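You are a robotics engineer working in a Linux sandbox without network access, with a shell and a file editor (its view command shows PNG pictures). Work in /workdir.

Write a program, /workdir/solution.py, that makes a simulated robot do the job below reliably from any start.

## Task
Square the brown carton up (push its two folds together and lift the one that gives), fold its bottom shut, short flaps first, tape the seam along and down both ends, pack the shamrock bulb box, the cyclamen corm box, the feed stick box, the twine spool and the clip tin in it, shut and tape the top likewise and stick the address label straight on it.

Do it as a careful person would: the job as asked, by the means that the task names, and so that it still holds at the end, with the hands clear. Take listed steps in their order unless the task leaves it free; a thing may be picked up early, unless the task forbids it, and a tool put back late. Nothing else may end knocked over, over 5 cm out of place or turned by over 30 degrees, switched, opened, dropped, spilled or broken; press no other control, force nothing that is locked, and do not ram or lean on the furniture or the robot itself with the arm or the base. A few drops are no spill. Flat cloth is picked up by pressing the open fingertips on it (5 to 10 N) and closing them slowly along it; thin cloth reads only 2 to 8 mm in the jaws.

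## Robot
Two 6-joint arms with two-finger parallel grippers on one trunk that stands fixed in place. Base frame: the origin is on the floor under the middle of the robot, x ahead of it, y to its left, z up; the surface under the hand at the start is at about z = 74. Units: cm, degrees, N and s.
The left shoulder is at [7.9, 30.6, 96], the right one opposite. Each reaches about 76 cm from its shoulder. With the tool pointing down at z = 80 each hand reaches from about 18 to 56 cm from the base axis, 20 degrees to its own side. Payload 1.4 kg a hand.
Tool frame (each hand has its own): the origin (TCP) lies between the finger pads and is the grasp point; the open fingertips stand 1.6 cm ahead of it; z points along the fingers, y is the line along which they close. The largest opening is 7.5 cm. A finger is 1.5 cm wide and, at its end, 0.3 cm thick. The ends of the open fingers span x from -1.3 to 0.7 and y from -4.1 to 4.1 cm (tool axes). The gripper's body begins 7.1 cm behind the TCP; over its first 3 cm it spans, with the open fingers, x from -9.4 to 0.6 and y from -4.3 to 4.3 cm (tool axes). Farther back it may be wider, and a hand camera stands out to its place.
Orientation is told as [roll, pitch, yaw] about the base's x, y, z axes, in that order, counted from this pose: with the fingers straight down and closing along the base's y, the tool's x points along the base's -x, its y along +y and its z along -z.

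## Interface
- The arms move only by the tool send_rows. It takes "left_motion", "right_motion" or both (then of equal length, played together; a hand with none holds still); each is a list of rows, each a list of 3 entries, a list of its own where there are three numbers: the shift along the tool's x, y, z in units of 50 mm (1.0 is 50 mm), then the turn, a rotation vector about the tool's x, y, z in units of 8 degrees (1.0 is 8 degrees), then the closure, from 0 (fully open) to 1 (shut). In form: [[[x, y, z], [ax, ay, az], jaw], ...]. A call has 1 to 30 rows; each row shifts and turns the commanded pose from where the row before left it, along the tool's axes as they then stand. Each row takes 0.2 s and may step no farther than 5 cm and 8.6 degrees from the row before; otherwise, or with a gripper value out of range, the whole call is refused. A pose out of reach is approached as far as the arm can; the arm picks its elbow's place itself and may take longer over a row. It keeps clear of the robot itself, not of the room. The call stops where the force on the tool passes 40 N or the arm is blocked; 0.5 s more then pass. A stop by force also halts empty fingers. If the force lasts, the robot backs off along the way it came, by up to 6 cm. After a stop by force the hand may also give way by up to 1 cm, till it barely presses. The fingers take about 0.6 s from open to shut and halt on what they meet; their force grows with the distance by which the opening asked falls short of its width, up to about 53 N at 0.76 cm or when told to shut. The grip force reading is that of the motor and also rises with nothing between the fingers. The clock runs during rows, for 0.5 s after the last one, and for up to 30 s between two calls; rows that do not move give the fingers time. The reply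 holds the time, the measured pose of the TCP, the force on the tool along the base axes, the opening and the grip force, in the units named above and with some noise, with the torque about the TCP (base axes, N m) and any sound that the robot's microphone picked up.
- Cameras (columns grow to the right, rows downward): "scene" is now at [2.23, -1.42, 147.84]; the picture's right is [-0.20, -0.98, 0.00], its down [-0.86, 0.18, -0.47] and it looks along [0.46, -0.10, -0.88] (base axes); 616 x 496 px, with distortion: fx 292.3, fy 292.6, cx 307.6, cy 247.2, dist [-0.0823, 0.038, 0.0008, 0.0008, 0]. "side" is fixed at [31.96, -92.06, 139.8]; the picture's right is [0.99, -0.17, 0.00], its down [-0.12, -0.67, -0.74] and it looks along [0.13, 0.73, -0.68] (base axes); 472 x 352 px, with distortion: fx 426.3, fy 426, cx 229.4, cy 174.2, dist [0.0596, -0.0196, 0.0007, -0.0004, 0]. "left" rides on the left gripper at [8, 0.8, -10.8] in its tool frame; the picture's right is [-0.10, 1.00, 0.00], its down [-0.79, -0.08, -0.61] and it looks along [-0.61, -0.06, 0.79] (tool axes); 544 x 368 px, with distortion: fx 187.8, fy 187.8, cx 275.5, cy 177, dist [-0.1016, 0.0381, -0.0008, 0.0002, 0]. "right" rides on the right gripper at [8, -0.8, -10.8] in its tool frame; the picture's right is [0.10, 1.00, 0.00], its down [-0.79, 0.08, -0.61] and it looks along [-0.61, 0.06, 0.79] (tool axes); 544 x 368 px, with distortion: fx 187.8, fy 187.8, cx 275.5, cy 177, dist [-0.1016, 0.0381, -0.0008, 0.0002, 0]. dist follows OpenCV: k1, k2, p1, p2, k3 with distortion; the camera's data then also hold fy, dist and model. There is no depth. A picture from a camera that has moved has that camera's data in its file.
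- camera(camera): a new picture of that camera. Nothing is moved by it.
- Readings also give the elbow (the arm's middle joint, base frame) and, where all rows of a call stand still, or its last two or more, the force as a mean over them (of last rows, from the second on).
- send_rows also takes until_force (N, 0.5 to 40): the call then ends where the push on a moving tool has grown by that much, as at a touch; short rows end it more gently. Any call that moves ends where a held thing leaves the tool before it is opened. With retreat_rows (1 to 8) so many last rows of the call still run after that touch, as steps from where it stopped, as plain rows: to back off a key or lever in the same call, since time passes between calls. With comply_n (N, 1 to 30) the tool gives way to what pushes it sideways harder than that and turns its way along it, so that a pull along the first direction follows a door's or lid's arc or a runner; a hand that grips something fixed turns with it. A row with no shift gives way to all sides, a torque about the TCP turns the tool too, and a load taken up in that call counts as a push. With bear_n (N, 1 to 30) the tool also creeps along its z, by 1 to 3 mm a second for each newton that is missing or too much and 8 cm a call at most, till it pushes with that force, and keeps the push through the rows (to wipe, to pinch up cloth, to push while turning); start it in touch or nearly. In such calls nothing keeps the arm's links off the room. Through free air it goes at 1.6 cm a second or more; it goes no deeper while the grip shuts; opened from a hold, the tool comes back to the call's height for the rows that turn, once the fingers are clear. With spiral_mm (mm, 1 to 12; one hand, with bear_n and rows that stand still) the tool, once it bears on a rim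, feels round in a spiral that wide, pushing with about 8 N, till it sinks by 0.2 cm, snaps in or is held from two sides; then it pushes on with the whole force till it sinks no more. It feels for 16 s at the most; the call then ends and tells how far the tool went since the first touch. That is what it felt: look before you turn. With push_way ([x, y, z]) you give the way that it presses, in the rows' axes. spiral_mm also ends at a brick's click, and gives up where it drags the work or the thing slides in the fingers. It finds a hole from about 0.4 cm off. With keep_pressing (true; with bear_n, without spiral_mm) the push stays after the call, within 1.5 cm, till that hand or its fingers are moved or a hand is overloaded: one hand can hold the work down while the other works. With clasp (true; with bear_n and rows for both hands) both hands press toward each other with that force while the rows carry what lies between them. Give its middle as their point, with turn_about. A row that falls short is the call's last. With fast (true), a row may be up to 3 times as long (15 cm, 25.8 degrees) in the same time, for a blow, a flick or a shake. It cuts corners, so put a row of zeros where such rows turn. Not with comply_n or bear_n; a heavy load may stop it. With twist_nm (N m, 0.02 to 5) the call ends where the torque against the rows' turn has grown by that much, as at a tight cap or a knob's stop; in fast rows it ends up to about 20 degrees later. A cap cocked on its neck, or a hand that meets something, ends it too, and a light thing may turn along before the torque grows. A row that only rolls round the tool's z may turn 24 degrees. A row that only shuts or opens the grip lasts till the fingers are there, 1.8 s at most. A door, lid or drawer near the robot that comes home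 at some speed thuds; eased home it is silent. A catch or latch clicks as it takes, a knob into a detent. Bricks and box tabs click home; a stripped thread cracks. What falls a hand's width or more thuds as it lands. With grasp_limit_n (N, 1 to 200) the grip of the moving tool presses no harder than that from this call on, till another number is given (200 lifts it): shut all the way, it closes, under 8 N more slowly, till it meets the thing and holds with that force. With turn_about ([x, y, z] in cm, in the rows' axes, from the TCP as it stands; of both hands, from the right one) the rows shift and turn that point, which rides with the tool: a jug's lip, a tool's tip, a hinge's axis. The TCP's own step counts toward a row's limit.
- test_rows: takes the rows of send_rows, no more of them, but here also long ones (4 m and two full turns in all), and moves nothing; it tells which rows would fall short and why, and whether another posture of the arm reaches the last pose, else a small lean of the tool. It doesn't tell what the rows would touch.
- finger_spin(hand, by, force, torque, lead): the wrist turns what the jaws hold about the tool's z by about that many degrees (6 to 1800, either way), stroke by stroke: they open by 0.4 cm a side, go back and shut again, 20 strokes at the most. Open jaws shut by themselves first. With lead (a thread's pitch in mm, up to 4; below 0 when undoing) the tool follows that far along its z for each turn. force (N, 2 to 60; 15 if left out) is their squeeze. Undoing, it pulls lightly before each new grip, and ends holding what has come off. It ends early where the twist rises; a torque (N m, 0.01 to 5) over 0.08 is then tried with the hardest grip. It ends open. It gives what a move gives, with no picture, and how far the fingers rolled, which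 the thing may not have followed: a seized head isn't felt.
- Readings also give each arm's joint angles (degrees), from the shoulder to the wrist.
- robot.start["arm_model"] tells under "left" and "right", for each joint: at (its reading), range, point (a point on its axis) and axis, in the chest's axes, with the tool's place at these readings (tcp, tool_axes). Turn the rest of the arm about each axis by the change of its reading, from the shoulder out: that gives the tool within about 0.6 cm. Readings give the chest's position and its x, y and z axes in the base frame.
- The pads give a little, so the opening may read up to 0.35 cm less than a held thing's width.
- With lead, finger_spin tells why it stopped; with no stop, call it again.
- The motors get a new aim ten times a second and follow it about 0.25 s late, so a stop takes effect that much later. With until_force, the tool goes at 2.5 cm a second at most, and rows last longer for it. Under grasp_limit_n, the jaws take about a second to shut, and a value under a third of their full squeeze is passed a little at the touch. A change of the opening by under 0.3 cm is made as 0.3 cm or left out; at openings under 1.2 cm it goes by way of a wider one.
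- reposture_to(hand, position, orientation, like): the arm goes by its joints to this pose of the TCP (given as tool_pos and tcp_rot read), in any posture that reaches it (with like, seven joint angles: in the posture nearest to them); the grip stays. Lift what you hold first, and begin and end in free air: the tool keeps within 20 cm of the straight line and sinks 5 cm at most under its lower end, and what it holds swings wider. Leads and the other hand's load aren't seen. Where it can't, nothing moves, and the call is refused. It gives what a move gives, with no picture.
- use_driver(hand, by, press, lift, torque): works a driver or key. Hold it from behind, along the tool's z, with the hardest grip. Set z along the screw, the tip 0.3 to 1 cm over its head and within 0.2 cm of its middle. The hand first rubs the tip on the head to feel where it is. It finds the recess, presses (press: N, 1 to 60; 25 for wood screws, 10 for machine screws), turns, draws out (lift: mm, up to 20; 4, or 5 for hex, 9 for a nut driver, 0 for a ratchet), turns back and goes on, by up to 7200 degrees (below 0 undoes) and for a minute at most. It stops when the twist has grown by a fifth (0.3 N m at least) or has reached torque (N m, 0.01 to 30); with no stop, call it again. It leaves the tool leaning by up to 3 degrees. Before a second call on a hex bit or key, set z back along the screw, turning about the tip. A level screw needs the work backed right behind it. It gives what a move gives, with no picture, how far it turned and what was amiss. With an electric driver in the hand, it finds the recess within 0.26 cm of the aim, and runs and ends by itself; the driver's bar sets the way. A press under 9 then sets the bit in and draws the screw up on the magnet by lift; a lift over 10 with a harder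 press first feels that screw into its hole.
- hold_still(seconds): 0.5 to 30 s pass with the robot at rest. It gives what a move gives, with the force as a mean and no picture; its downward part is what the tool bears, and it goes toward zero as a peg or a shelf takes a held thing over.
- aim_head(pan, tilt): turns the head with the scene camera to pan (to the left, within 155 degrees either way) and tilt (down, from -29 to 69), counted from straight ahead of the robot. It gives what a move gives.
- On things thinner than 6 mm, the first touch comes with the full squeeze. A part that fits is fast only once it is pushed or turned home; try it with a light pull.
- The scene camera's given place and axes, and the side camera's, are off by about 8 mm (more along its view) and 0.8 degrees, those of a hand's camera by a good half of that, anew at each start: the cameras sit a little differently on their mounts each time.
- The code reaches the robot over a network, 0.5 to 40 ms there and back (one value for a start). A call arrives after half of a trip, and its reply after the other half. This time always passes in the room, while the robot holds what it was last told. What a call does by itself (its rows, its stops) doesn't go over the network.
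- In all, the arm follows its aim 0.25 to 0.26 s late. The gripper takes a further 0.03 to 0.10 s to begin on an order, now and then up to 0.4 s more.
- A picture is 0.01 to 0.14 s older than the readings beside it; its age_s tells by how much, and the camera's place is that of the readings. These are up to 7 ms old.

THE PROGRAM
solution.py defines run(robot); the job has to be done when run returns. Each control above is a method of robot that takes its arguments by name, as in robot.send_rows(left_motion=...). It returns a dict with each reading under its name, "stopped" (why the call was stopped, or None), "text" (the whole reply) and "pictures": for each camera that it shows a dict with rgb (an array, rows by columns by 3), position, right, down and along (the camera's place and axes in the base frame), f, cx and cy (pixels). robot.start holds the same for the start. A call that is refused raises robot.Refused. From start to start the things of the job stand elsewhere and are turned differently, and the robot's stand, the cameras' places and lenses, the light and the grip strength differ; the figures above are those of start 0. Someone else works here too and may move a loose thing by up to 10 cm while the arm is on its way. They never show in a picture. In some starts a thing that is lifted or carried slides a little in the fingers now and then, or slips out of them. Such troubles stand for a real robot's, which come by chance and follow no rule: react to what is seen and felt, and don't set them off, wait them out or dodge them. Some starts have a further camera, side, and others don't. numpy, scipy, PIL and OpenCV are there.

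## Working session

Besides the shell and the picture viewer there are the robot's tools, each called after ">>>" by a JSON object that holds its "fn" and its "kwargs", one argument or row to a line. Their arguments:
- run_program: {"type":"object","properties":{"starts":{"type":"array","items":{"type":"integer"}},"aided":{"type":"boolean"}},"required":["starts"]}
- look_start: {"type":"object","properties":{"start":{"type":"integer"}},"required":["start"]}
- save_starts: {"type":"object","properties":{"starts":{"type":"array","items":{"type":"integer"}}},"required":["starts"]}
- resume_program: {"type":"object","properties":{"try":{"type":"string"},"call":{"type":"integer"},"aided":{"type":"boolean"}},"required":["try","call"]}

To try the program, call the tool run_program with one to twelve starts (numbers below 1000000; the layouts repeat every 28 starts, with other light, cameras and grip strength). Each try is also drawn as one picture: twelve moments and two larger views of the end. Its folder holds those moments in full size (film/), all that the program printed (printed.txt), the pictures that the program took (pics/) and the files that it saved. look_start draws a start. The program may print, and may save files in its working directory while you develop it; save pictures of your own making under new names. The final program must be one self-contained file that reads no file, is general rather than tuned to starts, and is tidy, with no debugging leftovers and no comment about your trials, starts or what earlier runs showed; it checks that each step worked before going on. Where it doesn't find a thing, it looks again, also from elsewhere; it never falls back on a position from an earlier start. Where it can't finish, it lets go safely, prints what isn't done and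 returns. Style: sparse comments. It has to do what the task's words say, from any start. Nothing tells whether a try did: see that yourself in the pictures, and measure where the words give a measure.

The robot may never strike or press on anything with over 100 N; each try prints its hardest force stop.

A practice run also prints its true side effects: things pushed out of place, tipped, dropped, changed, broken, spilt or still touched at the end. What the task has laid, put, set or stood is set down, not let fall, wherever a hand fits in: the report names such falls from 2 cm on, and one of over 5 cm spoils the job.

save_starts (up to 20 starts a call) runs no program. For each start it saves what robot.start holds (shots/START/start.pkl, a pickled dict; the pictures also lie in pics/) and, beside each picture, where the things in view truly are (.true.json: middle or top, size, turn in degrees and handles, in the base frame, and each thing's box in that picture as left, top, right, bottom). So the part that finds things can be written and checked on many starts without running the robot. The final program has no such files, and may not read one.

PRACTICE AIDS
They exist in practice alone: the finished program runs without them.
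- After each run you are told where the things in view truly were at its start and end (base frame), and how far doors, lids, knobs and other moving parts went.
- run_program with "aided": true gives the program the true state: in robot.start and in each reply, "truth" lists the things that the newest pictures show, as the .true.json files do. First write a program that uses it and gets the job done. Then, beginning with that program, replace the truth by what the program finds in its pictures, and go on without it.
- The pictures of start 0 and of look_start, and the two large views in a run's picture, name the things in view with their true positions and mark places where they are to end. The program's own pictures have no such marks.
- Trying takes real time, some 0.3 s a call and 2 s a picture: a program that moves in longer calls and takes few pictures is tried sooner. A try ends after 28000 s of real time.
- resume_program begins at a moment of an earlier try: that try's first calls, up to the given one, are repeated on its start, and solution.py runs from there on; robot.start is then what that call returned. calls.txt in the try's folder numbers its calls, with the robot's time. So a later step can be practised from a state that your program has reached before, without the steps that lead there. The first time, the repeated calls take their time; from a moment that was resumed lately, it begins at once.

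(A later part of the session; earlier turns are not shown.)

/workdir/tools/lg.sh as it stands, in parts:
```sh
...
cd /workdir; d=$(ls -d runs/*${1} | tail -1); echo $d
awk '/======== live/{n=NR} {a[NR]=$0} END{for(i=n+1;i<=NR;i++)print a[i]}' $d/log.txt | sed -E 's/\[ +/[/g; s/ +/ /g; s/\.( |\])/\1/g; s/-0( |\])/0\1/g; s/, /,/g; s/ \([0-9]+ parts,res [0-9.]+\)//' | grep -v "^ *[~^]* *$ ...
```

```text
truly, at the end (base frame, cm): brown carton middle [49.9, -12.7, 79.3], turned -50.0 degrees; shamrock bulb box middle [44.2, -25.6, 76.7], turned 132.0 degrees; brown carton inside top [43.2, -18.2, 74.8], turned -50.0 degrees; cyclamen corm box middle [42.5, -10.5, 76.7], turned -48.0 degrees; feed stick box middle [48.9, -20.7, 75.9], turned 133.0 degrees; twine spool middle [41.0, -19.9, 76.2], turned 19.0 degrees; clip tin middle [36.8, -15.5, 76.2], turned 95.0 degrees; address label middle [39.1, -19.8, 84.6], turned -143.0 degrees; spider plantlet middle [44.9, 63.3, 79.8], turned 90.0 degrees; spider plantlet middle [51.9, 63.3, 79.8], turned 90.0 degrees; red tape gun middle [50.2, -56.1, 76.9], turned -10.0 degrees; brown carton back wall middle [36.5, -23.8, 79.2], turned to 90.1 degrees (shut 90.0, open 0.0); brown carton back top flap middle [39.9, -21.0, 84.3], turned to 90.2 degrees (shut 90.0, open 0.0); cuttings block middle [55.5, 63.5, 76.1], turned -90.0 degrees; purple cutting middle [59.0, 63.8, 79.8], turned 90.0 degrees; brown carton right top flap middle [48.2, -24.3, 83.9], turned to 89.9 degrees (shut 90.0, open 0.0)
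truly, parts that move: brown carton left wall turns from 90 (shut) to 0 (open) degrees: 2 at the start, 2 to 134.8 on the way, 89.9 at the end; brown carton left bottom flap turns from 90 (shut) to 0 (open) degrees: 0 at the start, 0 to 128.1 on the way, 89.7 at the end; brown carton front bottom flap turns from 90 (shut) to 0 (open) degrees: 0 at the start, -0.1 to 90.3 on the way, 89.9 at the end; brown carton left top flap turns from 90 (shut) to 0 (open) degrees: 0 at the start, 0 to 126.2 on the way, 89.9 at the end; brown carton front top flap turns from 90 (shut) to 0 (open) degrees: 0 at the start, -0.6 to 90.3 on the way, 90.2 at the end; brown carton back wall turns from 90 (shut) to 0 (open) degrees: 178 at the start, 45.2 to 178 on the way, 90.1 at the end; brown carton back bottom flap turns from 90 (shut) to 0 (open) degrees: 0 at the start, 0 to 90.3 on the way, 89.9 at the end; brown carton back top flap turns from 90 (shut) to 0 (open) degrees: 0 at the start, -1.5 to 90.3 on the way, 90.2 at the end

start 11: the program ran to its end; ended at 1466 s after 577 calls; force stops 0; side effects: none; picture: runs/104_start11/film.png
truly, at the start (base frame, cm): brown carton middle [46.9, -20.2, 74.2], turned -79.0 degrees; shamrock bulb box middle [37.0, -0.4, 76.0], turned 172.0 degrees; brown carton inside top [42.5, -21.1, 82.8], turned -79.0 degrees; cyclamen corm box middle [43.5, 8.4, 76.0], turned -118.0 degrees; feed stick box middle [47.8, 24.8, 75.2], turned 171.0 degrees; twine spool middle [36.7, 19.1, 75.9], turned 98.0 degrees; clip tin middle [59.3, 20.2, 75.5], turned -136.0 degrees; address label middle [53.1, 8.0, 81.5], turned -84.0 degrees; brown carton left bottom flap middle [37.4, -18.5, 74.9], turned to 0.0 degrees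 (shut 90.0, open 0.0); brown carton front bottom flap middle [37.7, -22.0, 74.2], turned to 0.0 degrees (shut 90.0, open 0.0); brown carton left wall middle [46.2, -16.8, 74.9], turned to 2.0 degrees (shut 90.0, open 0.0); spider plantlet middle [49.9, 63.3, 79.8], turned 90.0 degrees; brown carton back bottom flap middle [41.0, -38.7, 75.2], turned to 0.0 degrees (shut 90.0, open 0.0); brown carton left top flap middle [55.1, -15.1, 74.9], turned to 0.0 degrees (shut 90.0, open 0.0); brown carton front top flap middle [56.1, -18.4, 74.2], turned to 0.0 degrees (shut 90.0, open 0.0); brown carton right bottom flap middle [42.0, -42.1, 74.5], turned to -0.0 degrees (shut 90.0, open 0.0)
truly, at the end (base frame, cm): brown carton middle [47.6, -13.7, 79.2], turned -58.0 degrees; shamrock bulb box middle [40.4, -26.0, 77.1], turned 132.0 degrees; brown carton inside top [40.3, -18.4, 74.8], turned -58.0 degrees; cyclamen corm box middle [45.5, -22.4, 76.7], turned -55.0 degrees; feed stick box middle [39.4, -11.0, 75.9], turned -53.0 degrees; clip tin middle [37.3, -19.4, 75.8], turned -96.0 degrees; address label middle [36.5, -19.5, 84.5], turned -147.0 degrees; spider plantlet middle [49.9, 63.3, 79.8], turned 90.0 degrees; brown carton back wall middle [33.0, -23.1, 79.2], turned to 90.3 degrees (shut 90.0, open 0.0); brown carton back top flap middle [36.6, -20.7, 84.3], turned to 90.2 degrees (shut 90.0, open 0.0); brown carton right top flap middle [44.5, -25.0, 83.9], turned to 90.0 degrees (shut 90.0, open 0.0); red tape gun middle [49.6, -56.0, 76.9], turned 12.0 degrees; brown carton right wall middle [46.8, -28.7, 79.2], turned to 89.7 degrees (shut 90.0, open 0.0); spider plantlet middle [56.9, 63.3, 79.8], turned 90.0 degrees; brown carton back bottom flap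 middle [36.6, -20.7, 74.2], turned to 90.0 degrees (shut 90.0, open 0.0); brown carton right bottom flap middle [44.5, -25.0, 74.5], turned to 89.7 degrees (shut 90.0, open 0.0)
truly, parts that move: brown carton left bottom flap turns from 90 (shut) to 0 (open) degrees: 0 at the start, 0 to 131.1 on the way, 89.7 at the end; brown carton front bottom flap turns from 90 (shut) to 0 (open) degrees: 0 at the start, -0.4 to 90.3 on the way, 90 at the end; brown carton left wall turns from 90 (shut) to 0 (open) degrees: 2 at the start, 2 to 135 on the way, 89.7 at the end; brown carton back bottom flap turns from 90 (shut) to 0 (open) degrees: 0 at the start, 0 to 90.3 on the way, 90 at the end; brown carton left top flap turns from 90 (shut) to 0 (open) degrees: 0 at the start, 0 to 127.9 on the way, 90 at the end; brown carton front top flap turns from 90 (shut) to 0 (open) degrees: 0 at the start, -0.8 to 90.3 on the way, 90.2 at the end; brown carton right bottom flap turns from 90 (shut) to 0 (open) degrees: -0 at the start, -0 to 130.5 on the way, 89.7 at the end; brown carton back wall turns from 90 (shut) to 0 (open) degrees: 178 at the start, 45 to 178 on the way, 90.3 at the end

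start 13: the program ran to its end; ended at 1583 s after 635 calls; force stops 0; side effects: none; picture: runs/104_start13/film.png
truly, at the start (base frame, cm): shamrock bulb box middle [43.9, -8.2, 76.0], turned -149.0 degrees; brown carton inside top [50.2, -27.6, 82.8], turned -100.0 degrees; cyclamen corm box middle [67.8, 10.3, 76.0], turned -106.0 degrees; feed stick box middle [56.5, 16.1, 75.2], turned -157.0 degrees; twine spool middle [38.8, 0.6, 75.9], turned 63.0 degrees; clip tin middle [47.2, 6.9, 75.5], turned 53.0 degrees; address label middle [59.0, -6.0, 81.5], turned -90.0 degrees; spider plantlet middle [49.9, 53.3, 79.8], turned 90.0 degrees; brown carton left bottom flap middle [46.4, -23.4, 74.9], turned to 0.0 degrees (shut 90.0, open 0.0); brown carton front bottom flap middle [45.4, -26.8, 74.2], turned to 0.0 degrees (shut 90.0, open 0.0); spider plantlet middle [56.9, 53.3, 79.8], turned 90.0 degrees; blue vial middle [51.5, 64.0, 78.1], turned 90.0 degrees; brown carton left wall middle [55.2, -24.9, 74.9], turned to 2.0 degrees (shut 90.0, open 0.0); brown carton back bottom flap middle [42.4, -43.5, 75.2], turned to 0.0 degrees (shut 90.0, open 0.0); cuttings block middle [60.5, 53.5, 76.1], turned -90.0 degrees; purple cutting middle [64.0, 53.8, 79.8], turned 90.0 degrees
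truly, at the end (base frame, cm): shamrock bulb box middle [40.7, -25.4, 76.7], turned 136.0 degrees; brown carton inside top [39.7, -18.4, 74.8], turned -53.0 degrees; cyclamen corm box middle [38.1, -11.9, 76.7], turned -56.0 degrees; feed stick box middle [45.5, -21.2, 75.9], turned 130.0 degrees; twine spool middle [32.7, -15.4, 76.6], turned -72.0 degrees; clip tin middle [36.8, -19.6, 75.8], turned 139.0 degrees; address label middle [35.5, -20.0, 84.5], turned -146.0 degrees; spider plantlet middle [49.9, 53.3, 79.8], turned 90.0 degrees; spider plantlet middle [56.9, 53.3, 79.8], turned 90.0 degrees; brown carton back wall middle [32.8, -23.7, 79.2], turned to 90.2 degrees (shut 90.0, open 0.0); brown carton back top flap middle [36.2, -21.1, 84.3], turned to 90.1 degrees (shut 90.0, open 0.0); brown carton right top flap middle [44.4, -24.7, 83.9], turned to 89.9 degrees (shut 90.0, open 0.0); brown carton right wall middle [47.0, -28.1, 79.2], turned to 89.8 degrees (shut 90.0, open 0.0); blue vial middle [57.5, 64.0, 78.1], turned 90.0 degrees; cuttings block middle [60.5, 53.5, 76.1], turned -90.0 degrees; purple cutting middle [64.0, 53.8, 79.8], turned 90.0 degrees
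truly, parts that move: brown carton left bottom flap turns from 90 (shut) to 0 (open) degrees: 0 at the start, 0 to 128.4 on the way, 89.7 at the end; brown carton front bottom flap turns from 90 (shut) to 0 (open) degrees: 0 at the start, -0.1 to 90.3 on the way, 90 at the end; brown carton left wall turns from 90 (shut) to 0 (open) degrees: 2 at the start, 2 to 112.7 on the way, 89.8 at the end; brown carton back bottom flap turns from 90 (shut) to 0 (open) degrees: 0 at the start, 0 to 90.3 on the way, 90 at the end; brown carton right bottom flap turns from 90 (shut) to 0 (open) degrees: -0 at the start, -0 to 130.3 on the way, 89.7 at the end; brown carton back wall turns from 90 (shut) to 0 (open) degrees: 178 at the start, 45 to 178 on the way, 90.2 at the end; brown carton right wall turns from 90 (shut) to 0 (open) degrees: 2 at the start, 2 to 135 on the way, 89.8 at the end; brown carton back top flap turns from 90 (shut) to 0 (open) degrees: 0 at the start, -0.8 to 90.3 on the way, 90.1 at the end

start 17: the program ran to its end; ended at 1762 s after 755 calls; force stops 1, the hardest at 40 N; side effects: none; picture: runs/104_start17/film.png
truly, at the start (base frame, cm): brown carton middle [37.0, -25.3, 74.2], turned -65.0 degrees; shamrock bulb box middle [33.4, 3.9, 76.0], turned 38.0 degrees; brown carton inside top [33.0, -27.1, 82.8], turned -65.0 degrees; cyclamen corm box middle [47.6, 2.2, 76.0], turned -96.0 degrees; feed stick box middle [38.8, 18.5, 75.2], turned -75.0 degrees; twine spool middle [54.7, 11.4, 75.9], turned -32.0 degrees; clip tin middle [52.7, 21.3, 75.5], turned -60.0 degrees; address label middle [55.5, -0.6, 81.5], turned -92.0 degrees; brown carton left wall middle [35.6, -22.1, 74.9], turned to 2.0 degrees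 (shut 90.0, open 0.0); brown carton left bottom flap middle [27.4, -25.8, 74.9], turned to 0.0 degrees (shut 90.0, open 0.0); brown carton left top flap middle [43.7, -18.3, 74.9], turned to 0.0 degrees (shut 90.0, open 0.0); brown carton front bottom flap middle [28.5, -29.2, 74.2], turned to 0.0 degrees (shut 90.0, open 0.0); brown carton front top flap middle [45.6, -21.3, 74.2], turned to 0.0 degrees (shut 90.0, open 0.0); spider plantlet middle [44.9, 58.3, 79.8], turned 90.0 degrees; brown carton back wall middle [44.1, -40.7, 75.2], turned to 178.0 degrees (shut 90.0, open 0.0); brown carton back bottom flap middle [35.6, -44.6, 75.2], turned to 0.0 degrees (shut 90.0, open 0.0)
truly, at the end (base frame, cm): brown carton middle [47.0, -21.7, 79.2], turned -57.0 degrees; shamrock bulb box middle [38.9, -34.1, 76.7], turned -61.0 degrees; brown carton inside top [39.7, -26.4, 74.8], turned -57.0 degrees; cyclamen corm box middle [38.4, -20.1, 76.7], turned -61.0 degrees; feed stick box middle [46.1, -29.1, 75.9], turned 122.0 degrees; twine spool middle [32.7, -23.3, 76.6], turned -71.0 degrees; clip tin middle [35.4, -26.9, 77.0], turned -152.0 degrees; address label middle [35.6, -27.3, 84.5], turned -146.0 degrees; brown carton back top flap middle [36.0, -28.7, 84.3], turned to 90.2 degrees (shut 90.0, open 0.0); spider plantlet middle [44.9, 58.3, 79.8], turned 90.0 degrees; brown carton back wall middle [32.4, -31.1, 79.2], turned to 90.1 degrees (shut 90.0, open 0.0); brown carton right top flap middle [43.9, -33.0, 83.9], turned to 90.0 degrees (shut 90.0, open 0.0); spider plantlet middle [51.9, 58.3, 79.8], turned 90.0 degrees; brown carton front top flap middle [43.4, -24.0, 84.3], turned to 90.2 degrees (shut 90.0, open 0.0); brown carton back bottom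 flap middle [36.0, -28.7, 74.2], turned to 90.0 degrees (shut 90.0, open 0.0); brown carton left top flap middle [35.4, -19.8, 83.9], turned to 90.0 degrees (shut 90.0, open 0.0)
truly, parts that move: brown carton left wall turns from 90 (shut) to 0 (open) degrees: 2 at the start, 2 to 134.5 on the way, 89.9 at the end; brown carton left bottom flap turns from 90 (shut) to 0 (open) degrees: 0 at the start, 0 to 128.7 on the way, 89.7 at the end; brown carton left top flap turns from 90 (shut) to 0 (open) degrees: 0 at the start, 0 to 125.4 on the way, 90 at the end; brown carton front bottom flap turns from 90 (shut) to 0 (open) degrees: 0 at the start, -0.5 to 90.3 on the way, 90 at the end; brown carton front top flap turns from 90 (shut) to 0 (open) degrees: 0 at the start, -1.9 to 90.3 on the way, 90.2 at the end; brown carton back wall turns from 90 (shut) to 0 (open) degrees: 178 at the start, 45.5 to 178 on the way, 90.1 at the end; brown carton back bottom flap turns from 90 (shut) to 0 (open) degrees: 0 at the start, -0.2 to 90.3 on the way, 90 at the end; brown carton back top flap turns from 90 (shut) to 0 (open) degrees: 0 at the start, -0.9 to 90.3 on the way, 90.2 at the end

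start 20: the program ran to its end; ended at 946 s after 456 calls; force stops 0; side effects: none; picture: runs/104_start20/film.png
truly, at the start (base frame, cm): brown carton middle [43.8, -32.2, 74.2], turned -67.0 degrees; shamrock bulb box middle [29.1, -13.1, 76.0], turned 96.0 degrees; brown carton inside top [39.7, -33.9, 82.8], turned -67.0 degrees; cyclamen corm box middle [38.2, -8.5, 76.0], turned 27.0 degrees; feed stick box middle [48.0, 12.9, 75.2], turned 5.0 degrees; twine spool middle [40.4, 5.5, 75.9], turned -137.0 degrees; clip tin middle [69.2, 1.3, 75.5], turned 109.0 degrees; address label middle [54.7, -6.9, 81.5], turned -94.0 degrees; brown carton left bottom flap middle [34.1, -32.5, 74.9], turned to 0.0 degrees (shut 90.0, open 0.0); brown carton left wall middle [42.4, -29.0, 74.9], turned to 2.0 degrees (shut 90.0, open 0.0); brown carton front bottom flap middle [35.1, -35.9, 74.2], turned to 0.0 degrees (shut 90.0, open 0.0); spider plantlet middle [44.9, 53.3, 79.8], turned 90.0 degrees; brown carton left top flap middle [50.7, -25.5, 74.9], turned to 0.0 degrees (shut 90.0, open 0.0); brown carton front top flap middle [52.4, -28.5, 74.2], turned to 0.0 degrees (shut 90.0, open 0.0); spider plantlet middle [51.9, 53.3, 79.8], turned 90.0 degrees; brown carton back bottom flap middle [41.8, -51.5, 75.2], turned to 0.0 degrees (shut 90.0, open 0.0)
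truly, at the end (base frame, cm): brown carton middle [23.8, -25.8, 87.6], turned -117.0 degrees; shamrock bulb box middle [30.2, -0.7, 76.0], turned 60.0 degrees; brown carton inside top [31.5, -29.7, 92.1], turned -117.0 degrees; cyclamen corm box middle [29.9, 12.1, 76.0], turned -99.0 degrees; feed stick box middle [48.0, 12.9, 75.2], turned 5.0 degrees; twine spool middle [40.4, 5.5, 75.9], turned -137.0 degrees; clip tin middle [69.2, 1.3, 75.5], turned 109.0 degrees; address label middle [54.7, -6.9, 81.5], turned -94.0 degrees; brown carton right bottom flap middle [26.3, -39.9, 96.6], turned to 0.0 degrees (shut 90.0, open 0.0); brown carton right wall middle [26.3, -39.9, 87.6], turned to 95.1 degrees (shut 90.0, open 0.0); brown carton back bottom flap middle [39.9, -32.3, 97.0], turned to 0.1 degrees (shut 90.0, open 0.0); brown carton front bottom flap middle [23.8, -25.8, 97.0], turned to 0.4 degrees (shut 90.0, open 0.0); brown carton right top flap middle [26.3, -39.9, 78.7], turned to -0.0 degrees (shut 90.0, open 0.0); brown carton back wall middle [39.9, -32.3, 87.6], turned to 84.9 degrees (shut 90.0, open 0.0); spider plantlet middle [44.9, 53.3, 79.8], turned 90.0 degrees; brown carton back top flap middle [39.9, -32.2, 78.3], turned to 0.4 degrees (shut 90.0, open 0.0)
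truly, parts that move: brown carton left bottom flap turns from 90 (shut) to 0 (open) degrees: 0 at the start, 0 to 0 on the way, 0 at the end; brown carton left wall turns from 90 (shut) to 0 (open) degrees: 2 at the start, 2 to 134 on the way, 95.1 at the end; brown carton front bottom flap turns from 90 (shut) to 0 (open) degrees: 0 at the start, 0 to 0.4 on the way, 0.4 at the end; brown carton left top flap turns from 90 (shut) to 0 (open) degrees: 0 at the start, 0 to 0 on the way, 0 at the end; brown carton front top flap turns from 90 (shut) to 0 (open) degrees: 0 at the start, -0.1 to 0.2 on the way, -0.1 at the end; brown carton back bottom flap turns from 90 (shut) to 0 (open) degrees: 0 at the start, 0 to 0.1 on the way, 0.1 at the end; brown carton back wall turns from 90 (shut) to 0 (open) degrees: 178 at the start, 46 to 178 on the way, 84.9 at the end; brown carton back top flap turns from 90 (shut) to 0 (open) degrees: 0 at the start, 0 to 0.5 on the way, 0.4 at the end

start 22: the program ran to its end; ended at 1347 s after 531 calls; force stops 0; side effects: none; picture: runs/104_start22/film.png
truly, at the start (base frame, cm): shamrock bulb box middle [32.6, 2.1, 76.0], turned -173.0 degrees; brown carton inside top [40.0, -21.5, 82.8], turned -90.0 degrees; cyclamen corm box middle [43.8, -2.7, 76.0], turned 130.0 degrees; feed stick box middle [31.0, 14.8, 75.2], turned 34.0 degrees; twine spool middle [43.9, 17.0, 75.9], turned 64.0 degrees; clip tin middle [60.2, 10.9, 75.5], turned 3.0 degrees; address label middle [54.0, -1.0, 81.5], turned -90.0 degrees; brown carton left bottom flap middle [35.5, -18.0, 74.9], turned to 0.0 degrees (shut 90.0, open 0.0); brown carton front bottom flap middle [35.1, -21.5, 74.2], turned to 0.0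 degrees (shut 90.0, open 0.0); brown carton left wall middle [44.5, -18.0, 74.9], turned to 2.0 degrees (shut 90.0, open 0.0); brown carton back bottom flap middle [35.1, -38.5, 75.2], turned to 0.0 degrees (shut 90.0, open 0.0); spider plantlet middle [44.9, 58.3, 79.8], turned 90.0 degrees; brown carton back wall middle [44.5, -38.5, 75.2], turned to 178.0 degrees (shut 90.0, open 0.0); brown carton right bottom flap middle [35.5, -42.0, 74.5], turned to -0.0 degrees (shut 90.0, open 0.0); spider plantlet middle [51.9, 58.3, 79.8], turned 90.0 degrees; brown carton left top flap middle [53.5, -18.0, 74.9], turned to 0.0 degrees (shut 90.0, open 0.0)
truly, at the end (base frame, cm): brown carton middle [49.3, -20.5, 79.2], turned -53.0 degrees; shamrock bulb box middle [43.0, -34.7, 76.7], turned 123.0 degrees; brown carton inside top [42.5, -25.8, 74.8], turned -53.0 degrees; cyclamen corm box middle [40.7, -19.5, 76.7], turned -52.0 degrees; feed stick box middle [48.4, -28.7, 75.9], turned -56.0 degrees; clip tin middle [41.7, -26.9, 76.9], turned 36.0 degrees; address label middle [38.9, -26.8, 84.5], turned -140.0 degrees; brown carton back top flap middle [39.0, -28.5, 84.3], turned to 90.2 degrees (shut 90.0, open 0.0); brown carton back wall middle [35.5, -31.1, 79.2], turned to 90.0 degrees (shut 90.0, open 0.0); spider plantlet middle [44.9, 58.3, 79.8], turned 90.0 degrees; brown carton right top flap middle [47.2, -32.1, 83.9], turned to 90.0 degrees (shut 90.0, open 0.0); red tape gun middle [44.1, -64.3, 76.9], turned 10.0 degrees; spider plantlet middle [51.9, 58.3, 79.8], turned 90.0 degrees; brown carton right wall middle [49.8, -35.5, 79.2], turned to 90.0 degrees (shut 90.0, open 0.0); brown carton left top flap middle [37.7, -19.6, 83.9], turned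 to 90.0 degrees (shut 90.0, open 0.0); brown carton back bottom flap middle [39.0, -28.5, 74.2], turned to 90.0 degrees (shut 90.0, open 0.0)
truly, parts that move: brown carton left bottom flap turns from 90 (shut) to 0 (open) degrees: 0 at the start, 0 to 130.9 on the way, 89.7 at the end; brown carton front bottom flap turns from 90 (shut) to 0 (open) degrees: 0 at the start, -0.8 to 90.3 on the way, 90 at the end; brown carton left wall turns from 90 (shut) to 0 (open) degrees: 2 at the start, 2 to 112.1 on the way, 90 at the end; brown carton back bottom flap turns from 90 (shut) to 0 (open) degrees: 0 at the start, -0.7 to 90.3 on the way, 90 at the end; brown carton back wall turns from 90 (shut) to 0 (open) degrees: 178 at the start, 45 to 178 on the way, 90 at the end; brown carton right bottom flap turns from 90 (shut) to 0 (open) degrees: -0 at the start, -0 to 129.8 on the way, 89.7 at the end; brown carton left top flap turns from 90 (shut) to 0 (open) degrees: 0 at the start, 0 to 121.9 on the way, 90 at the end; brown carton right wall turns from 90 (shut) to 0 (open) degrees: 2 at the start, 2 to 135 on the way, 90 at the end
```

```bash
cd /workdir && cat > tools/tr.sh <<'E'
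#!/bin/bash
# tr.sh run : troubles of each start
cd /workdir; for d in $(ls -d runs/$1_start* | sort -t t -k3 -n); do echo "${d##*start}: $(awk '/^#[0-9]+ /{n=$1} /^=== STEP/{s=$3} /^Trouble|slipped|^=== (DONE|GAVE)|Error/{sub(/^Trouble in [^:]*: /,""); printf "[%s%s] %s ",s,n,substr($0,1,'${W:-70}')}' $d/log.txt)"; done
E
chmod +x tools/tr.sh; tools/tr.sh 104
```

```text
0: [7#346] a move was cut short: stopped in row 8 (right hand): the arm was block [7#356] the carton does not stand as it should. [7#367] the carton does not stand as it should. [7#378] the carton does not stand as it should. [7#389] the carton does not stand as it should. [7#398] === GAVE UP packing 
2: [5#217] the tape gun has slipped from the right hand. [9#552] the carton does not stand as it should. [10#635] a move was cut short: stopped in row 5 (left hand): the held thing lef [10#647] the carton does not stand as it should. [10#658] the carton does not stand as it should. [10#669] the carton does not stand as it should. [10#680] the carton does not stand as it should. [10#689] === GAVE UP shutting and taping the top 
3: [12#508] === DONE at call 508 clock 1303 
6: [1#60] the carton does not stand as it should. [1#77] the carton does not stand as it should. [1#94] the carton does not stand as it should. [1#117] the carton does not stand as it should. [12#575] === DONE at call 575 clock 1431 
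7: [10#473] the carton did not come to its place. [10#546] the carton did not come to its place. [10#608] the carton did not come to its place. [10#670] the carton did not come to its place. [10#732] the carton slid away under the far flap. [10#739] === GAVE UP shutting and taping the top 
8: [10#529] the carton did not come to its place. [10#590] the carton did not come to its place. [10#651] the carton did not come to its place. [10#712] the carton did not come to its place. [10#773] the carton did not come to its place. [10#781] === GAVE UP shutting and taping the top 
9: [12#506] === DONE at call 506 clock 1274 
11: [1#79] the carton does not stand as it should. [7#397] the feed stick box has slipped from the right hand. [11#529] the tape gun has slipped from the right hand. [12#577] === DONE at call 577 clock 1466 
13: [1#123] the carton does not open. [12#635] === DONE at call 635 clock 1583 
17: [10#479] the tape did not take on the wall. [10#556] the carton did not come to its place. [10#617] the carton did not come to its place. [12#755] === DONE at call 755 clock 1761 
20: [2#203] the carton did not come to its place. [2#265] the carton did not come to its place. [2#327] the carton did not come to its place. [2#389] the carton did not come to its place. [2#451] the carton did not come to its place. [2#456] === GAVE UP standing the carton up 
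22: [12#531] === DONE at call 531 clock 1346 
```

```bash
cd /workdir && cat > tools/seg.sh <<'E'
#!/bin/bash
# seg.sh run first last [regex]
cd /workdir; awk -v a=$2 -v b=$3 '/^#[0-9]+ /{n=substr($1,2)+0} n>=a&&n<=b' runs/$1/log.txt | sed -E 's/\[ +/[/g; s/ +/ /g; s/\.( |\])/\1/g; s/-0( |\])/0\1/g; s/, /,/g; s/ \([0-9]+ parts,res [0-9.]+\)//' | grep -E "${4:-.}" | cut -c1-${W:-170}
E
chmod +x tools/seg.sh; tools/seg.sh 104_start7 395 445; echo; tools/seg.sh 104_start20 125 203 'SEE|^ carton' | head -20
```

```text
#395 992s go<rest | l p[26.1 46 101.8] e[0.1 0 -0.2] a1 F[1 0 0] o6.44
#397 1003s go<pick | r p[37.7 4.4 83.6] e[0.1 -0.1 0.5] a1 F[-2 -2 2] o7.45
#398 SEE clip tin by right: [38.4 5.7 75.5] y0 TRUE [37.7,5.2,75.5] y-37.0 t0
#399 1005s pick<pack | r p[38.5 5.6 76.7] e[0.1 -0.1 0.6] a1 F[-1 0 0] o7.45
#400 1007s pick<pack | r p[38.4 5.5 76.2] e[0 -0.2 0.1] a0 F[-2 -2 0] o5.2
#401 1008s pick<pack | r p[38.5 5.2 80.7] e[0.2 -0.5 -0.4] a1 F[6 5 -1] o5.2
#402 1013s go<stow | r p[42 -16.3 98.2] e[0.1 -0.1 -0.1] a0 F[6 3 2] o5.2
#403 1017s stow<pack | r p[39.2 -16.8 81.1] e[0.1 -0.2 -0.2] a0 F[2 0 -2] o5.2
#404 1020s stow<pack | r p[40.1 -17.3 78.8] e[1 -0.7 2.3] a3 F[-1 -3 10] o5.13
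 >> #405 right hand out of reach,approached as far as the arm can: row 1 (row 1: the arm can't take that pose from this posture; short by 0.0 cm and 3.0 degrees)
#405 1021s release<stow | r p[40.1 -17.4 78.9] e[1 -0.8 2.4] a3 F[1 0 0] o6.35
#406 1024s stow<pack | r p[40.9 -15.8 95.6] e[-1 0.5 -2.7] a1 F[4 2 1] o6.35
#407 SEE pack<attempt carton [41.4 -16.4 79.3] way -83.1 shear 90 fits 0.60/0.00
 carton [41.4 -16.6 79.3] moved[0 -0.2 0 ] turned[0 -1 1] shear 90 flaps [[90,90,90,90],[0,0,0,0]]
=== STEP 8 folding the top short flaps at call 407 clock 1024 cpu 56
#408 1031s go<approach | l p[39.6 0.6 91.7] e[0.3 0.3 0.1] a1 F[-3 1 0] o0.0
#409 1036s go<approach | r p[42.3 -32.4 89.6] e[-0.8 0.7 -2.1] a0 F[0 0 0] o0.0
#410 1043s fold_short<fold_flaps | l p[41 -8.8 82.8] e[0.5 0.6 1 ] a1 F[-4 6 5] o0.0 | r p[41.7 -21.7 80.7] e[-0.5 1.8 -1.2] a4 F[0 1 6] o0.0
#411 1046s fold_short<fold_flaps | l p[40.2 -5.6 90.7] e[0.1 0.3 -0.4] a1 F[2 -1 0] o0.0 | r p[41.5 -26.1 88.9] e[-1 0.8 -2.3] a0 F[-1 0 2] o0.0
#412 SEE fold_short<fold_flaps carton [41.3 -15.9 79.3] way -82.2 shear 90 fits 0.50/0.00
 carton [41.3 -16 79.3] moved[0 -0.2 0 ] turned[0 -1 0] shear 90 flaps [[90,90,90,90],[0,68,0,66]]
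=== STEP 9 folding the top long flap at call 412 clock 1046 cpu 58
#413 1052s go<approach | l p[30.7 -0.3 92.1] e[0.3 0.2 -0.4] a1 F[-2 1 -1] o5.24
#414 SEE take_flap<fold_near carton [41.4 -16 79.3] way -82.6 shear 90 fits 0.66/0.00
 carton [41.3 -16 79.3] moved[-0.1 -0.1 0 ] turned[0 -1 1] shear 90 flaps [[90,90,90,90],[0,68,0,66]]
#415 1054s take_flap<fold_near | l p[31.2 -5.9 91.1] e[0 0.4 -0.3] a1 F[0 0 1] o5.24
#416 1054s take_flap<fold_near | l p[31.3 -6 91.3] e[0.1 0.3 -0.1] a0 F[0 1 1] o0.28
#418 1062s go<approach | r p[42.6 -13.8 93.9] e[-1 0.7 -2.1] a1 F[0 -2 2] o0.0
 >> #419 the right forearm leant on something,up to 8 N
#419 1066s fold_near<fold_flaps | r p[42.7 -9.7 84.5] e[-0.1 0.8 -0.7] a3 F[-2 -2 7] o0.0
 >> #420 the right forearm leant on something,up to 8 N
#420 1070s fold_near<fold_flaps | l p[36 -5.3 89.7] e[0.1 0.4 0.1] a2 F[0 0 3] o0.28
 >> #421 the right forearm leant on something,up to 6 N
#421 1074s fold_near<fold_flaps | r p[39.9 -22.1 93.7] e[-0.9 0.8 -2.4] a1 F[-6 2 0] o0.0
#422 1079s fold_near<fold_flaps | l p[36.2 -5.7 89.6] e[0.4 0 0 ] a1 F[-1 -1 0] o0.28
#423 1080s leave_flap<fold_near | l p[36.2 -5.6 89.5] e[0.3 0.1 0 ] a1 F[2 -1 -2] o2.97
#424 1082s leave_flap<fold_near | l p[36 -1.3 90 ] e[0.3 -0.1 -0.2] a1 F[1 -1 -2] o2.97
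#425 SEE fold_near<fold_flaps carton [41.9 -16.1 79.3] way -82.6 shear 90 fits 0.62/0.00
 carton [41.9 -16.3 79.3] moved[0 -0.2 0 ] turned[0 -1 1] shear 90 flaps [[90,90,90,90],[-1,85,33,86]]
=== STEP 10 shutting and taping the top at call 425 clock 1082 cpu 59
#426 1086s go<carry | l p[39.8 0.6 85.2] e[0 0.2 0.2] a1 F[-1 -1 1] o0.0
 >> #427 the right forearm leant on something,up to 5 N
#427 1090s go<carry | r p[43.2 -32.3 82.2] e[-0.8 0.8 -2.1] a0 F[0 1 2] o0.0
#428 SEE carry<bring carton [42 -16.2 79.3] way -82.9 shear 90 fits 0.67/0.00
 carton [41.9 -16.3 79.3] moved[-0.1 -0.2 0 ] turned[0 -1 1] shear 90 flaps [[90,90,90,90],[0,85,33,86]]
#429 1092s carry<bring | l p[40.2 -2.1 82.5] e[0 0.4 0 ] a0 F[0 2 0] o0.0 | r p[42.7 -29.8 79.4] e[-0.9 0.3 -2.6] a1 F[2 -4 -1] o0.0
#430 1094s carry<bring | l p[40.3 -2.2 82.4] e[0.1 0.3 -0.2] a1 F[-2 8 0] o0.0 | r p[42.7 -29.7 79.6] e[-0.8 0.5 -2.4] a0 F[3 -11 -3] o0.0
#431 1095s carry<bring | l p[39.1 -2.9 82.1] e[0.7 0.5 -0.5] a1 F[-1 6 0] o0.0 | r p[46.4 -29.4 80 ] e[-0.9 0.4 -2 ] a0 F[2 -9 0] o0.0
#432 1096s carry<bring | l p[37.3 -4 81.6] e[0.5 0.9 -1 ] a2 F[-2 5 -1] o0.0 | r p[49.5 -28.4 79.7] e[-1.1 0.5 -2.4] a1 F[0 -5 2] o0.0
#433 1098s carry<bring | l p[35.7 -5.9 81.2] e[0.3 1 -1.3] a3 F[-4 6 -3] o0.0 | r p[52.6 -27.1 80.3] e[-1 0.4 -2 ] a1 F[1 -4 0] o0.0
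#434 1098s carry<bring | l p[35.5 -6.1 81.2] e[0.1 0.8 -1.1] a2 F[-3 5 -2] o0.0 | r p[52.7 -27 80 ] e[-0.9 0.5 -2.2] a1 F[-3 -1 2] o0.0
#435 1100s carry<bring | l p[35.1 -6.3 81.3] e[-0.3 0.6 -1.1] a2 F[0 0 0] o0.0 | r p[52.8 -27.2 79.8] e[-0.8 0.3 -2.4] a1 F[-5 1 1] o0.0
#436 1102s carry<bring | l p[33.5 -4.7 84.6] e[0.3 0.1 -0.3] a1 F[1 -2 -2] o0.0 | r p[52.3 -28.2 81.8] e[-3.3 1.5 -2.9] a1 F[2 0 -2] o0.0
#437 SEE carry<bring carton [40 -19.7 79.3] way -50.9 shear 90 fits 0.63/0.03
 carton [39.9 -19.6 79.3] moved[0 0.1 0 ] turned[0 0 -1] shear 90 flaps [[90,90,90,90],[-1,85,33,86]]
#438 1104s go<carry | l p[29.6 -6.5 84.7] e[0.2 0.2 -0.4] a1 F[2 -1 1] o0.0
#439 1108s go<carry | r p[48.9 -32.2 82.2] e[-1.1 1 -2.7] a1 F[-2 2 1] o0.0
#440 SEE carry<bring carton [39.9 -19.7 79.3] way -51.0 shear 90 fits 0.63/0.02
 carton [40 -19.6 79.3] moved[0 0.1 0 ] turned[0 0 -1] shear 90 flaps [[90,90,90,90],[0,85,32,86]]
#441 1110s carry<bring | l p[31.3 -8.7 82.5] e[0 0.3 -0.1] a1 F[-1 2 3] o0.0 | r p[47.6 -30.7 80 ] e[-0.6 0.2 -2.3] a2 F[2 -2 1] o0.0
#442 1111s carry<bring | l p[31.4 -8.7 82.4] e[0.1 0.3 -0.2] a0 F[-5 7 1] o0.0 | r p[47.6 -30.5 79.8] e[-0.7 0.4 -2.5] a2 F[6 -7 0] o0.0
#443 1113s carry<bring | l p[32.5 -7.9 82.1] e[-0.2 0.4 -0.5] a1 F[-4 6 2] o0.0 | r p[49.1 -29.3 80 ] e[-0.9 0.5 -2.4] a1 F[2 -3 2] o0.0
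#444 1114s carry<bring | l p[33.7 -7 82 ] e[-0.2 0.6 -0.6] a1 F[-6 7 1] o0.0 | r p[50.9 -28 80.2] e[-0.9 0.6 -2.2] a1 F[4 -5 0] o0.0
#445 1116s carry<bring | l p[34.9 -6.4 81.8] e[-0.3 0.6 -0.8] a1 F[-6 5 0] o0.0 | r p[52.6 -26.8 80.2] e[-1 0.7 -2.2] a0 F[-4 -2 2] o0.0

#128 SEE carry<bring carton [43.6 -26.6 82.5] way -98.0 shear 74 fits 0.69/0.01
 carton [44.3 -26.6 82.5] moved[0.7 -0.1 0 ] turned[0 0 0] shear 72 flaps [[0,0,0,0],[0,0,0,0]]
#131 SEE carry<bring carton [43.6 -26.5 82.5] way -97.8 shear 73 fits 0.57/0.01
 carton [44.3 -26.6 82.5] moved[0.7 -0.1 0 ] turned[0 0 0] shear 72 flaps [[0,0,0,0],[0,0,0,0]]
#140 SEE carry<bring carton [44.1 -28.4 82.8] way -98.8 shear 85 fits 0.73/0.04
 carton [44.7 -28.4 82.8] moved[0.7 -0.1 0 ] turned[0 0 0] shear 84 flaps [[0,0,0,0],[0,0,0,0]]
#143 SEE carry<stand carton [44 -28.4 82.8] way -98.8 shear 85 fits 0.74/0.03
 carton [44.7 -28.4 82.8] moved[0.7 0 0 ] turned[0 0 0] shear 84 flaps [[0,0,0,0],[0,0,0,0]]
#152 SEE carry<stand carton [43.7 -27.9 87.7] way -99.5 shear 92 fits 0.69/0.02 0.44/0.23
 carton [44.5 -27.9 87.6] moved[0.9 0 -0.1] turned[0 0 0] shear 93 flaps [[0,0,0,0],[0,0,0,0]]
#155 SEE carry<bring carton [43.7 -27.9 87.7] way -99.4 shear 92 fits 0.71/0.02
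 carton [44.5 -27.9 87.6] moved[0.9 0 -0.1] turned[0 0 0] shear 93 flaps [[0,0,0,0],[0,0,0,0]]
#164 SEE carry<bring carton [34.6 -29.5 87.7] way -103.4 shear 97 fits 0.79/0.02
 carton [35.5 -29.5 87.6] moved[0.8 0 -0.1] turned[0 0 0] shear 98 flaps [[0,0,0,0],[0,0,0,0]]
#167 SEE carry<bring carton [34.6 -29.5 87.7] way -103.7 shear 97 fits 0.80/0.02
 carton [35.4 -29.5 87.6] moved[0.8 0 -0.1] turned[0 0 0] shear 98 flaps [[0,0,0,0],[0,0,0,0]]
#177 SEE carry<bring carton [31.6 -29.4 87.7] way -110.7 shear 95 fits 0.32/0.37 0.58/0.00 0.28/0.11 0.26/0.02
 carton [32.6 -29.4 87.6] moved[1 0 -0.1] turned[0 0 -2] shear 97 flaps [[0,0,0,0],[0,0,0,0]]
#180 SEE carry<bring carton [31.7 -29.4 87.7] way -111.4 shear 96 fits 0.58/0.03
 carton [32.6 -29.4 87.6] moved[0.9 0 -0.1] turned[0 0 -1] shear 97 flaps [[0,0,0,0],[0,0,0,0]]
```

```bash
cd /workdir && tools/seg.sh 104_start20 153 163 ; tools/seg.sh 104_start8 470 500 'SEE|>>|go<' | head -20; ls runs/104_start20/pics | awk -F_ '$1>=150 && $1<=180' | grep png; cat tools/mont.py
```

```text
#153 368s go<carry | l p[46.8 -11.2 92.4] e[0.5 -0.1 0.7] a1 F[4 -1 -2] o4.76
#154 370s go<carry | r p[40.7 -44.7 91.6] e[-0.1 0 -0.3] a1 F[1 -2 0] o0.0
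#155 SEE carry<bring carton [43.7 -27.9 87.7] way -99.4 shear 92 fits 0.71/0.02
 carton [44.5 -27.9 87.6] moved[0.9 0 -0.1] turned[0 0 0] shear 93 flaps [[0,0,0,0],[0,0,0,0]]
#156 372s carry<bring | l p[46.2 -13.9 89.5] e[0.3 0.2 0 ] a1 F[-3 2 -1] o4.76 | r p[41 -41.9 89.2] e[-0.2 -0.1 -0.2] a0 F[0 0 0] o0.0
#157 374s carry<bring | l p[46 -14.2 89.6] e[0.1 0 0 ] a1 F[3 6 0] o4.76 | r p[41.1 -41.7 89 ] e[-0.1 0 -0.3] a0 F[-3 -2 1] o0.0
#158 376s carry<bring | l p[43.6 -14 89.7] e[0.2 0 -0.9] a1 F[2 4 -1] o4.76 | r p[41.7 -41.9 90.7] e[-0.1 0 0.1] a0 F[-2 -4 0] o0.0
#159 377s carry<bring | l p[40.3 -15.2 90.8] e[-0.7 -1.2 0.3] a2 F[1 0 -2] o4.76 | r p[42.1 -40.6 90.9] e[-0.3 1.4 0.3] a4 F[-4 4 2] o0.0
#160 378s carry<bring | l p[38.3 -15.3 91 ] e[-0.2 -1 0.6] a2 F[1 -2 -1] o4.76 | r p[42.4 -40.2 90.9] e[-0.6 1.7 0.2] a5 F[0 0 0] o0.0
#161 380s carry<bring | l p[38.3 -15.3 90.9] e[-0.3 -1.1 1.9] a3 F[-1 1 2] o4.76 | r p[42.4 -40.3 89.9] e[-0.6 1.6 0.5] a5 F[3 -3 -1] o0.0
#162 381s carry<bring | l p[38.8 -14.5 89.4] e[0.2 -0.2 0.4] a0 F[0 0 0] o4.76 | r p[42.8 -41.7 89.2] e[-0.2 0.2 -0.2] a0 F[-2 2 -1] o0.0
#163 383s carry<bring | l p[38.2 -11.4 91.3] e[0.2 -0.1 -0.3] a0 F[3 -4 -2] o4.76 | r p[43.3 -44.5 91.4] e[-0.2 0.3 -0.5] a3 F[0 2 -1] o0.0
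#470 1164s go<approach | l p[27.5 -1.8 92.3] e[0.2 0 -0.1] a0 F[0 0 3] o5.21
#471 SEE take_flap<fold_near carton [38.6 -16.9 79.3] way -80.9 shear 90 fits 0.86/0.00
#474 1173s go<approach | r p[40.6 -15.3 95.9] e[-0.2 0.1 -0.2] a1 F[-2 0 0] o0.0
#481 SEE fold_near<fold_flaps carton [39 -17.2 79.3] way -79.5 shear 90 fits 0.79/0.00
#482 1196s go<carry | l p[35.8 -0.8 85.4] e[-0.1 -0.1 0.3] a1 F[-3 0 0] o0.0
#483 1200s go<carry | r p[41.7 -34 84.3] e[-0.3 0 -0.1] a1 F[0 1 2] o0.0
#484 SEE carry<bring carton [39 -17.2 79.3] way -79.4 shear 90 fits 0.87/0.00
#493 SEE carry<bring carton [39.2 -19.8 79.3] way -52.3 shear 90 fits 0.77/0.00
#494 1215s go<carry | l p[28.9 -6.5 84.9] e[-0.1 0.1 -0.2] a1 F[2 0 -3] o0.0
#495 1218s go<carry | r p[48.8 -33.2 84.4] e[-0.2 0.3 -0.5] a1 F[3 -2 -1] o0.0
#496 SEE carry<bring carton [39.2 -19.7 79.3] way -52.5 shear 90 fits 0.80/0.00
157_scene.png
160_scene.png
169_scene.png
172_scene.png
import sys,glob
from PIL import Image, ImageDraw
# mont.py out cols scale [crop=l,t,r,b] files...
out,cols,scale=sys.argv[1],int(sys.argv[2]),float(sys.argv[3]); fs=sys.argv[4:]; crop=None
ims=[]
for f in fs:
    if f.startswith('crop='):
        crop=tuple(map(int,f[5:].split(','))) if f[5:] else None; continue
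    im=Image.open(f).convert('RGB')
    if crop: im=im.crop(crop)
    im=im.resize((int(im.width*scale),int(im.height*scale)),Image.LANCZOS)
    ImageDraw.Draw(im).text((3,3),f.split('/')[-1][:-4],fill=(255,255,0)); ims.append(im)
w=max(i.width for i in ims);h=max(i.height for i in ims)
W=Image.new('RGB',(w*min(cols,len(ims)),h*((len(ims)+cols-1)//cols)))
for k,i in enumerate(ims): W.paste(i,((k%cols)*w,(k//cols)*h))
W.save(out)
```

```bash
cd /workdir && python3 tools/mont.py v/a.png 2 1.7 crop=170,150,490,400 runs/104_start20/pics/160_scene.png runs/104_start20/pics/169_scene.png; tools/seg.sh 104_start8 496 530 | cut -c1-150 | head -32
```

```text
#496 SEE carry<bring carton [39.2 -19.7 79.3] way -52.5 shear 90 fits 0.80/0.00
 carton [39.9 -19.9 79.2] moved[0.7 -0.2 -0.1] turned[0 0 -1] shear 89 flaps [[90,90,90,90],[0,86,32,84]]
#497 1220s carry<bring | l p[31 -8.8 82.8] e[0.1 0 0.2] a0 F[-1 2 1] o0.0 | r p[47.4 -31.2 82.3] e[0.1 -0.1 0 ] a1 F[3 -2 0] o0.0
#498 1222s carry<bring | l p[31.2 -9.1 83.1] e[0.4 -0.2 0.5] a1 F[-4 5 3] o0.0 | r p[47.2 -31.1 81.9] e[-0.1 0.1 -0.3] a1 F[5 -6 -1] o0.0
#499 1224s carry<bring | l p[32.1 -8.4 83 ] e[0.1 -0.2 0.4] a0 F[-4 5 0] o0.0 | r p[48.6 -30 82.2] e[-0.4 0 -0.1] a0 F[0 -2 2] o0.0
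#500 1225s carry<bring | l p[33.2 -7.6 82.8] e[0.1 -0.1 0.3] a0 F[-5 5 0] o0.0 | r p[50.2 -28.8 82.1] e[-0.4 0 -0.2] a1 F[0 -2 1] o0.0
#501 1226s carry<bring | l p[34.2 -7 82.8] e[-0.1 -0.1 0.2] a0 F[-5 7 -3] o0.0 | r p[51.9 -27.6 82.2] e[-0.4 0.1 -0.1] a1 F[-4 -1 2] o0.0
#502 1227s carry<bring | l p[34.4 -6.9 82.7] e[0.2 0 0.3] a0 F[-5 5 0] o0.0 | r p[52 -27.6 81.8] e[-0.4 0.1 -0.3] a1 F[-5 0 2] o0.0
#503 1229s carry<bring | l p[34.1 -6.9 82.4] e[-0.1 -0.1 0.1] a0 F[0 2 -2] o0.0 | r p[52 -27.8 81.7] e[-0.3 -0.1 -0.5] a0 F[-6 3 1] o0.0
#504 1230s carry<bring | l p[32.4 -5 84.9] e[0.2 -0.3 0 ] a0 F[1 -1 -2] o0.0 | r p[52.5 -29.1 83.9] e[-1.9 0.8 -0.7] a1 F[-1 0 0] o0.0
#505 SEE carry<bring carton [39.3 -20 79.3] way -49.9 shear 90 fits 0.75/0.00
 carton [39.9 -20.3 79.2] moved[0.7 -0.2 0 ] turned[0 0 -1] shear 89 flaps [[90,90,90,90],[0,86,32,84]]
#506 1233s go<carry | l p[28.7 -7.4 85.1] e[0.2 -0.2 0 ] a0 F[1 0 0] o0.0
#507 1236s go<carry | r p[49.3 -33.1 84.4] e[-0.2 0.3 -0.5] a1 F[4 -1 -1] o0.0
#508 SEE carry<bring carton [39.3 -20 79.3] way -50.0 shear 90 fits 0.77/0.01
 carton [39.9 -20.3 79.2] moved[0.7 -0.2 -0.1] turned[0 0 -1] shear 89 flaps [[90,90,90,90],[0,86,32,84]]
#509 1238s carry<bring | l p[30.3 -9.3 82.7] e[-0.2 0.1 0.1] a0 F[-3 2 2] o0.0 | r p[47.7 -31.3 82 ] e[0 -0.2 -0.3] a0 F[-2 1 1] o0.0
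#510 1240s carry<bring | l p[30.9 -9.6 83.3] e[0.4 -0.2 0.7] a1 F[-4 4 -1] o0.0 | r p[47.4 -31.1 81.9] e[-0.3 -0.1 -0.4] a0 F[8 -8 -2] o0.0
#511 1241s carry<bring | l p[32 -8.7 83.1] e[0.3 -0.1 0.5] a1 F[-2 4 -2] o0.0 | r p[48.9 -29.9 82.1] e[-0.3 0.1 -0.2] a0 F[8 -7 -1] o0.0
#512 1242s carry<bring | l p[33 -7.9 82.9] e[0 -0.2 0.3] a0 F[-4 6 -4] o0.0 | r p[50.4 -28.6 82.2] e[-0.4 0.2 -0.2] a1 F[-4 -1 2] o0.0
#513 1243s carry<bring | l p[34.2 -6.9 82.6] e[-0.1 -0.1 0.1] a0 F[-4 6 3] o0.0 | r p[51.9 -27.5 82.1] e[-0.5 0.2 -0.3] a1 F[-2 -3 1] o0.0
#514 1243s carry<bring | l p[34.2 -6.9 82.5] e[0 0 0.2] a0 F[-4 5 1] o0.0 | r p[51.9 -27.5 82 ] e[-0.4 0.1 -0.2] a1 F[0 -3 0] o0.0
#515 1245s carry<bring | l p[34 -7 82.4] e[-0.2 -0.1 0 ] a1 F[-1 0 -3] o0.0 | r p[52.3 -27.8 81.7] e[-0.1 -0.1 -0.5] a0 F[-1 0 0] o0.0
#516 1246s carry<bring | l p[32.2 -4.8 84.9] e[0 -0.2 0 ] a0 F[2 -1 -4] o0.0 | r p[52.5 -29.2 84.1] e[-1.9 0.7 -0.6] a1 F[-5 2 0] o0.0
#517 SEE carry<bring carton [39.2 -20 79.3] way -49.8 shear 90 fits 0.76/0.00
 carton [39.9 -20.2 79.2] moved[0.7 -0.2 0 ] turned[0 0 -1] shear 89 flaps [[90,90,90,90],[0,86,32,84]]
#518 1249s go<carry | l p[28.6 -7.3 85 ] e[0.2 0 -0.1] a0 F[1 -1 1] o0.0
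#519 1252s go<carry | r p[49.3 -33.3 84.4] e[-0.2 0.1 -0.5] a1 F[4 -2 -1] o0.0
#520 SEE carry<bring carton [39.2 -20 79.3] way -49.9 shear 90 fits 0.76/0.00
 carton [39.9 -20.2 79.2] moved[0.7 -0.2 -0.1] turned[0 0 -1] shear 89 flaps [[90,90,90,90],[0,86,32,84]]
#521 1254s carry<bring | l p[30.3 -9.4 82.8] e[-0.2 0.1 0.2] a0 F[-1 1 2] o0.0 | r p[47.6 -31.3 82.4] e[-0.1 -0.3 0.1] a1 F[3 -1 0] o0.0
#522 1256s carry<bring | l p[31 -9.6 83.1] e[0.5 -0.1 0.5] a1 F[-3 4 -2] o0.0 | r p[47.5 -31.1 81.9] e[-0.2 -0.1 -0.4] a0 F[1 -3 1] o0.0
```

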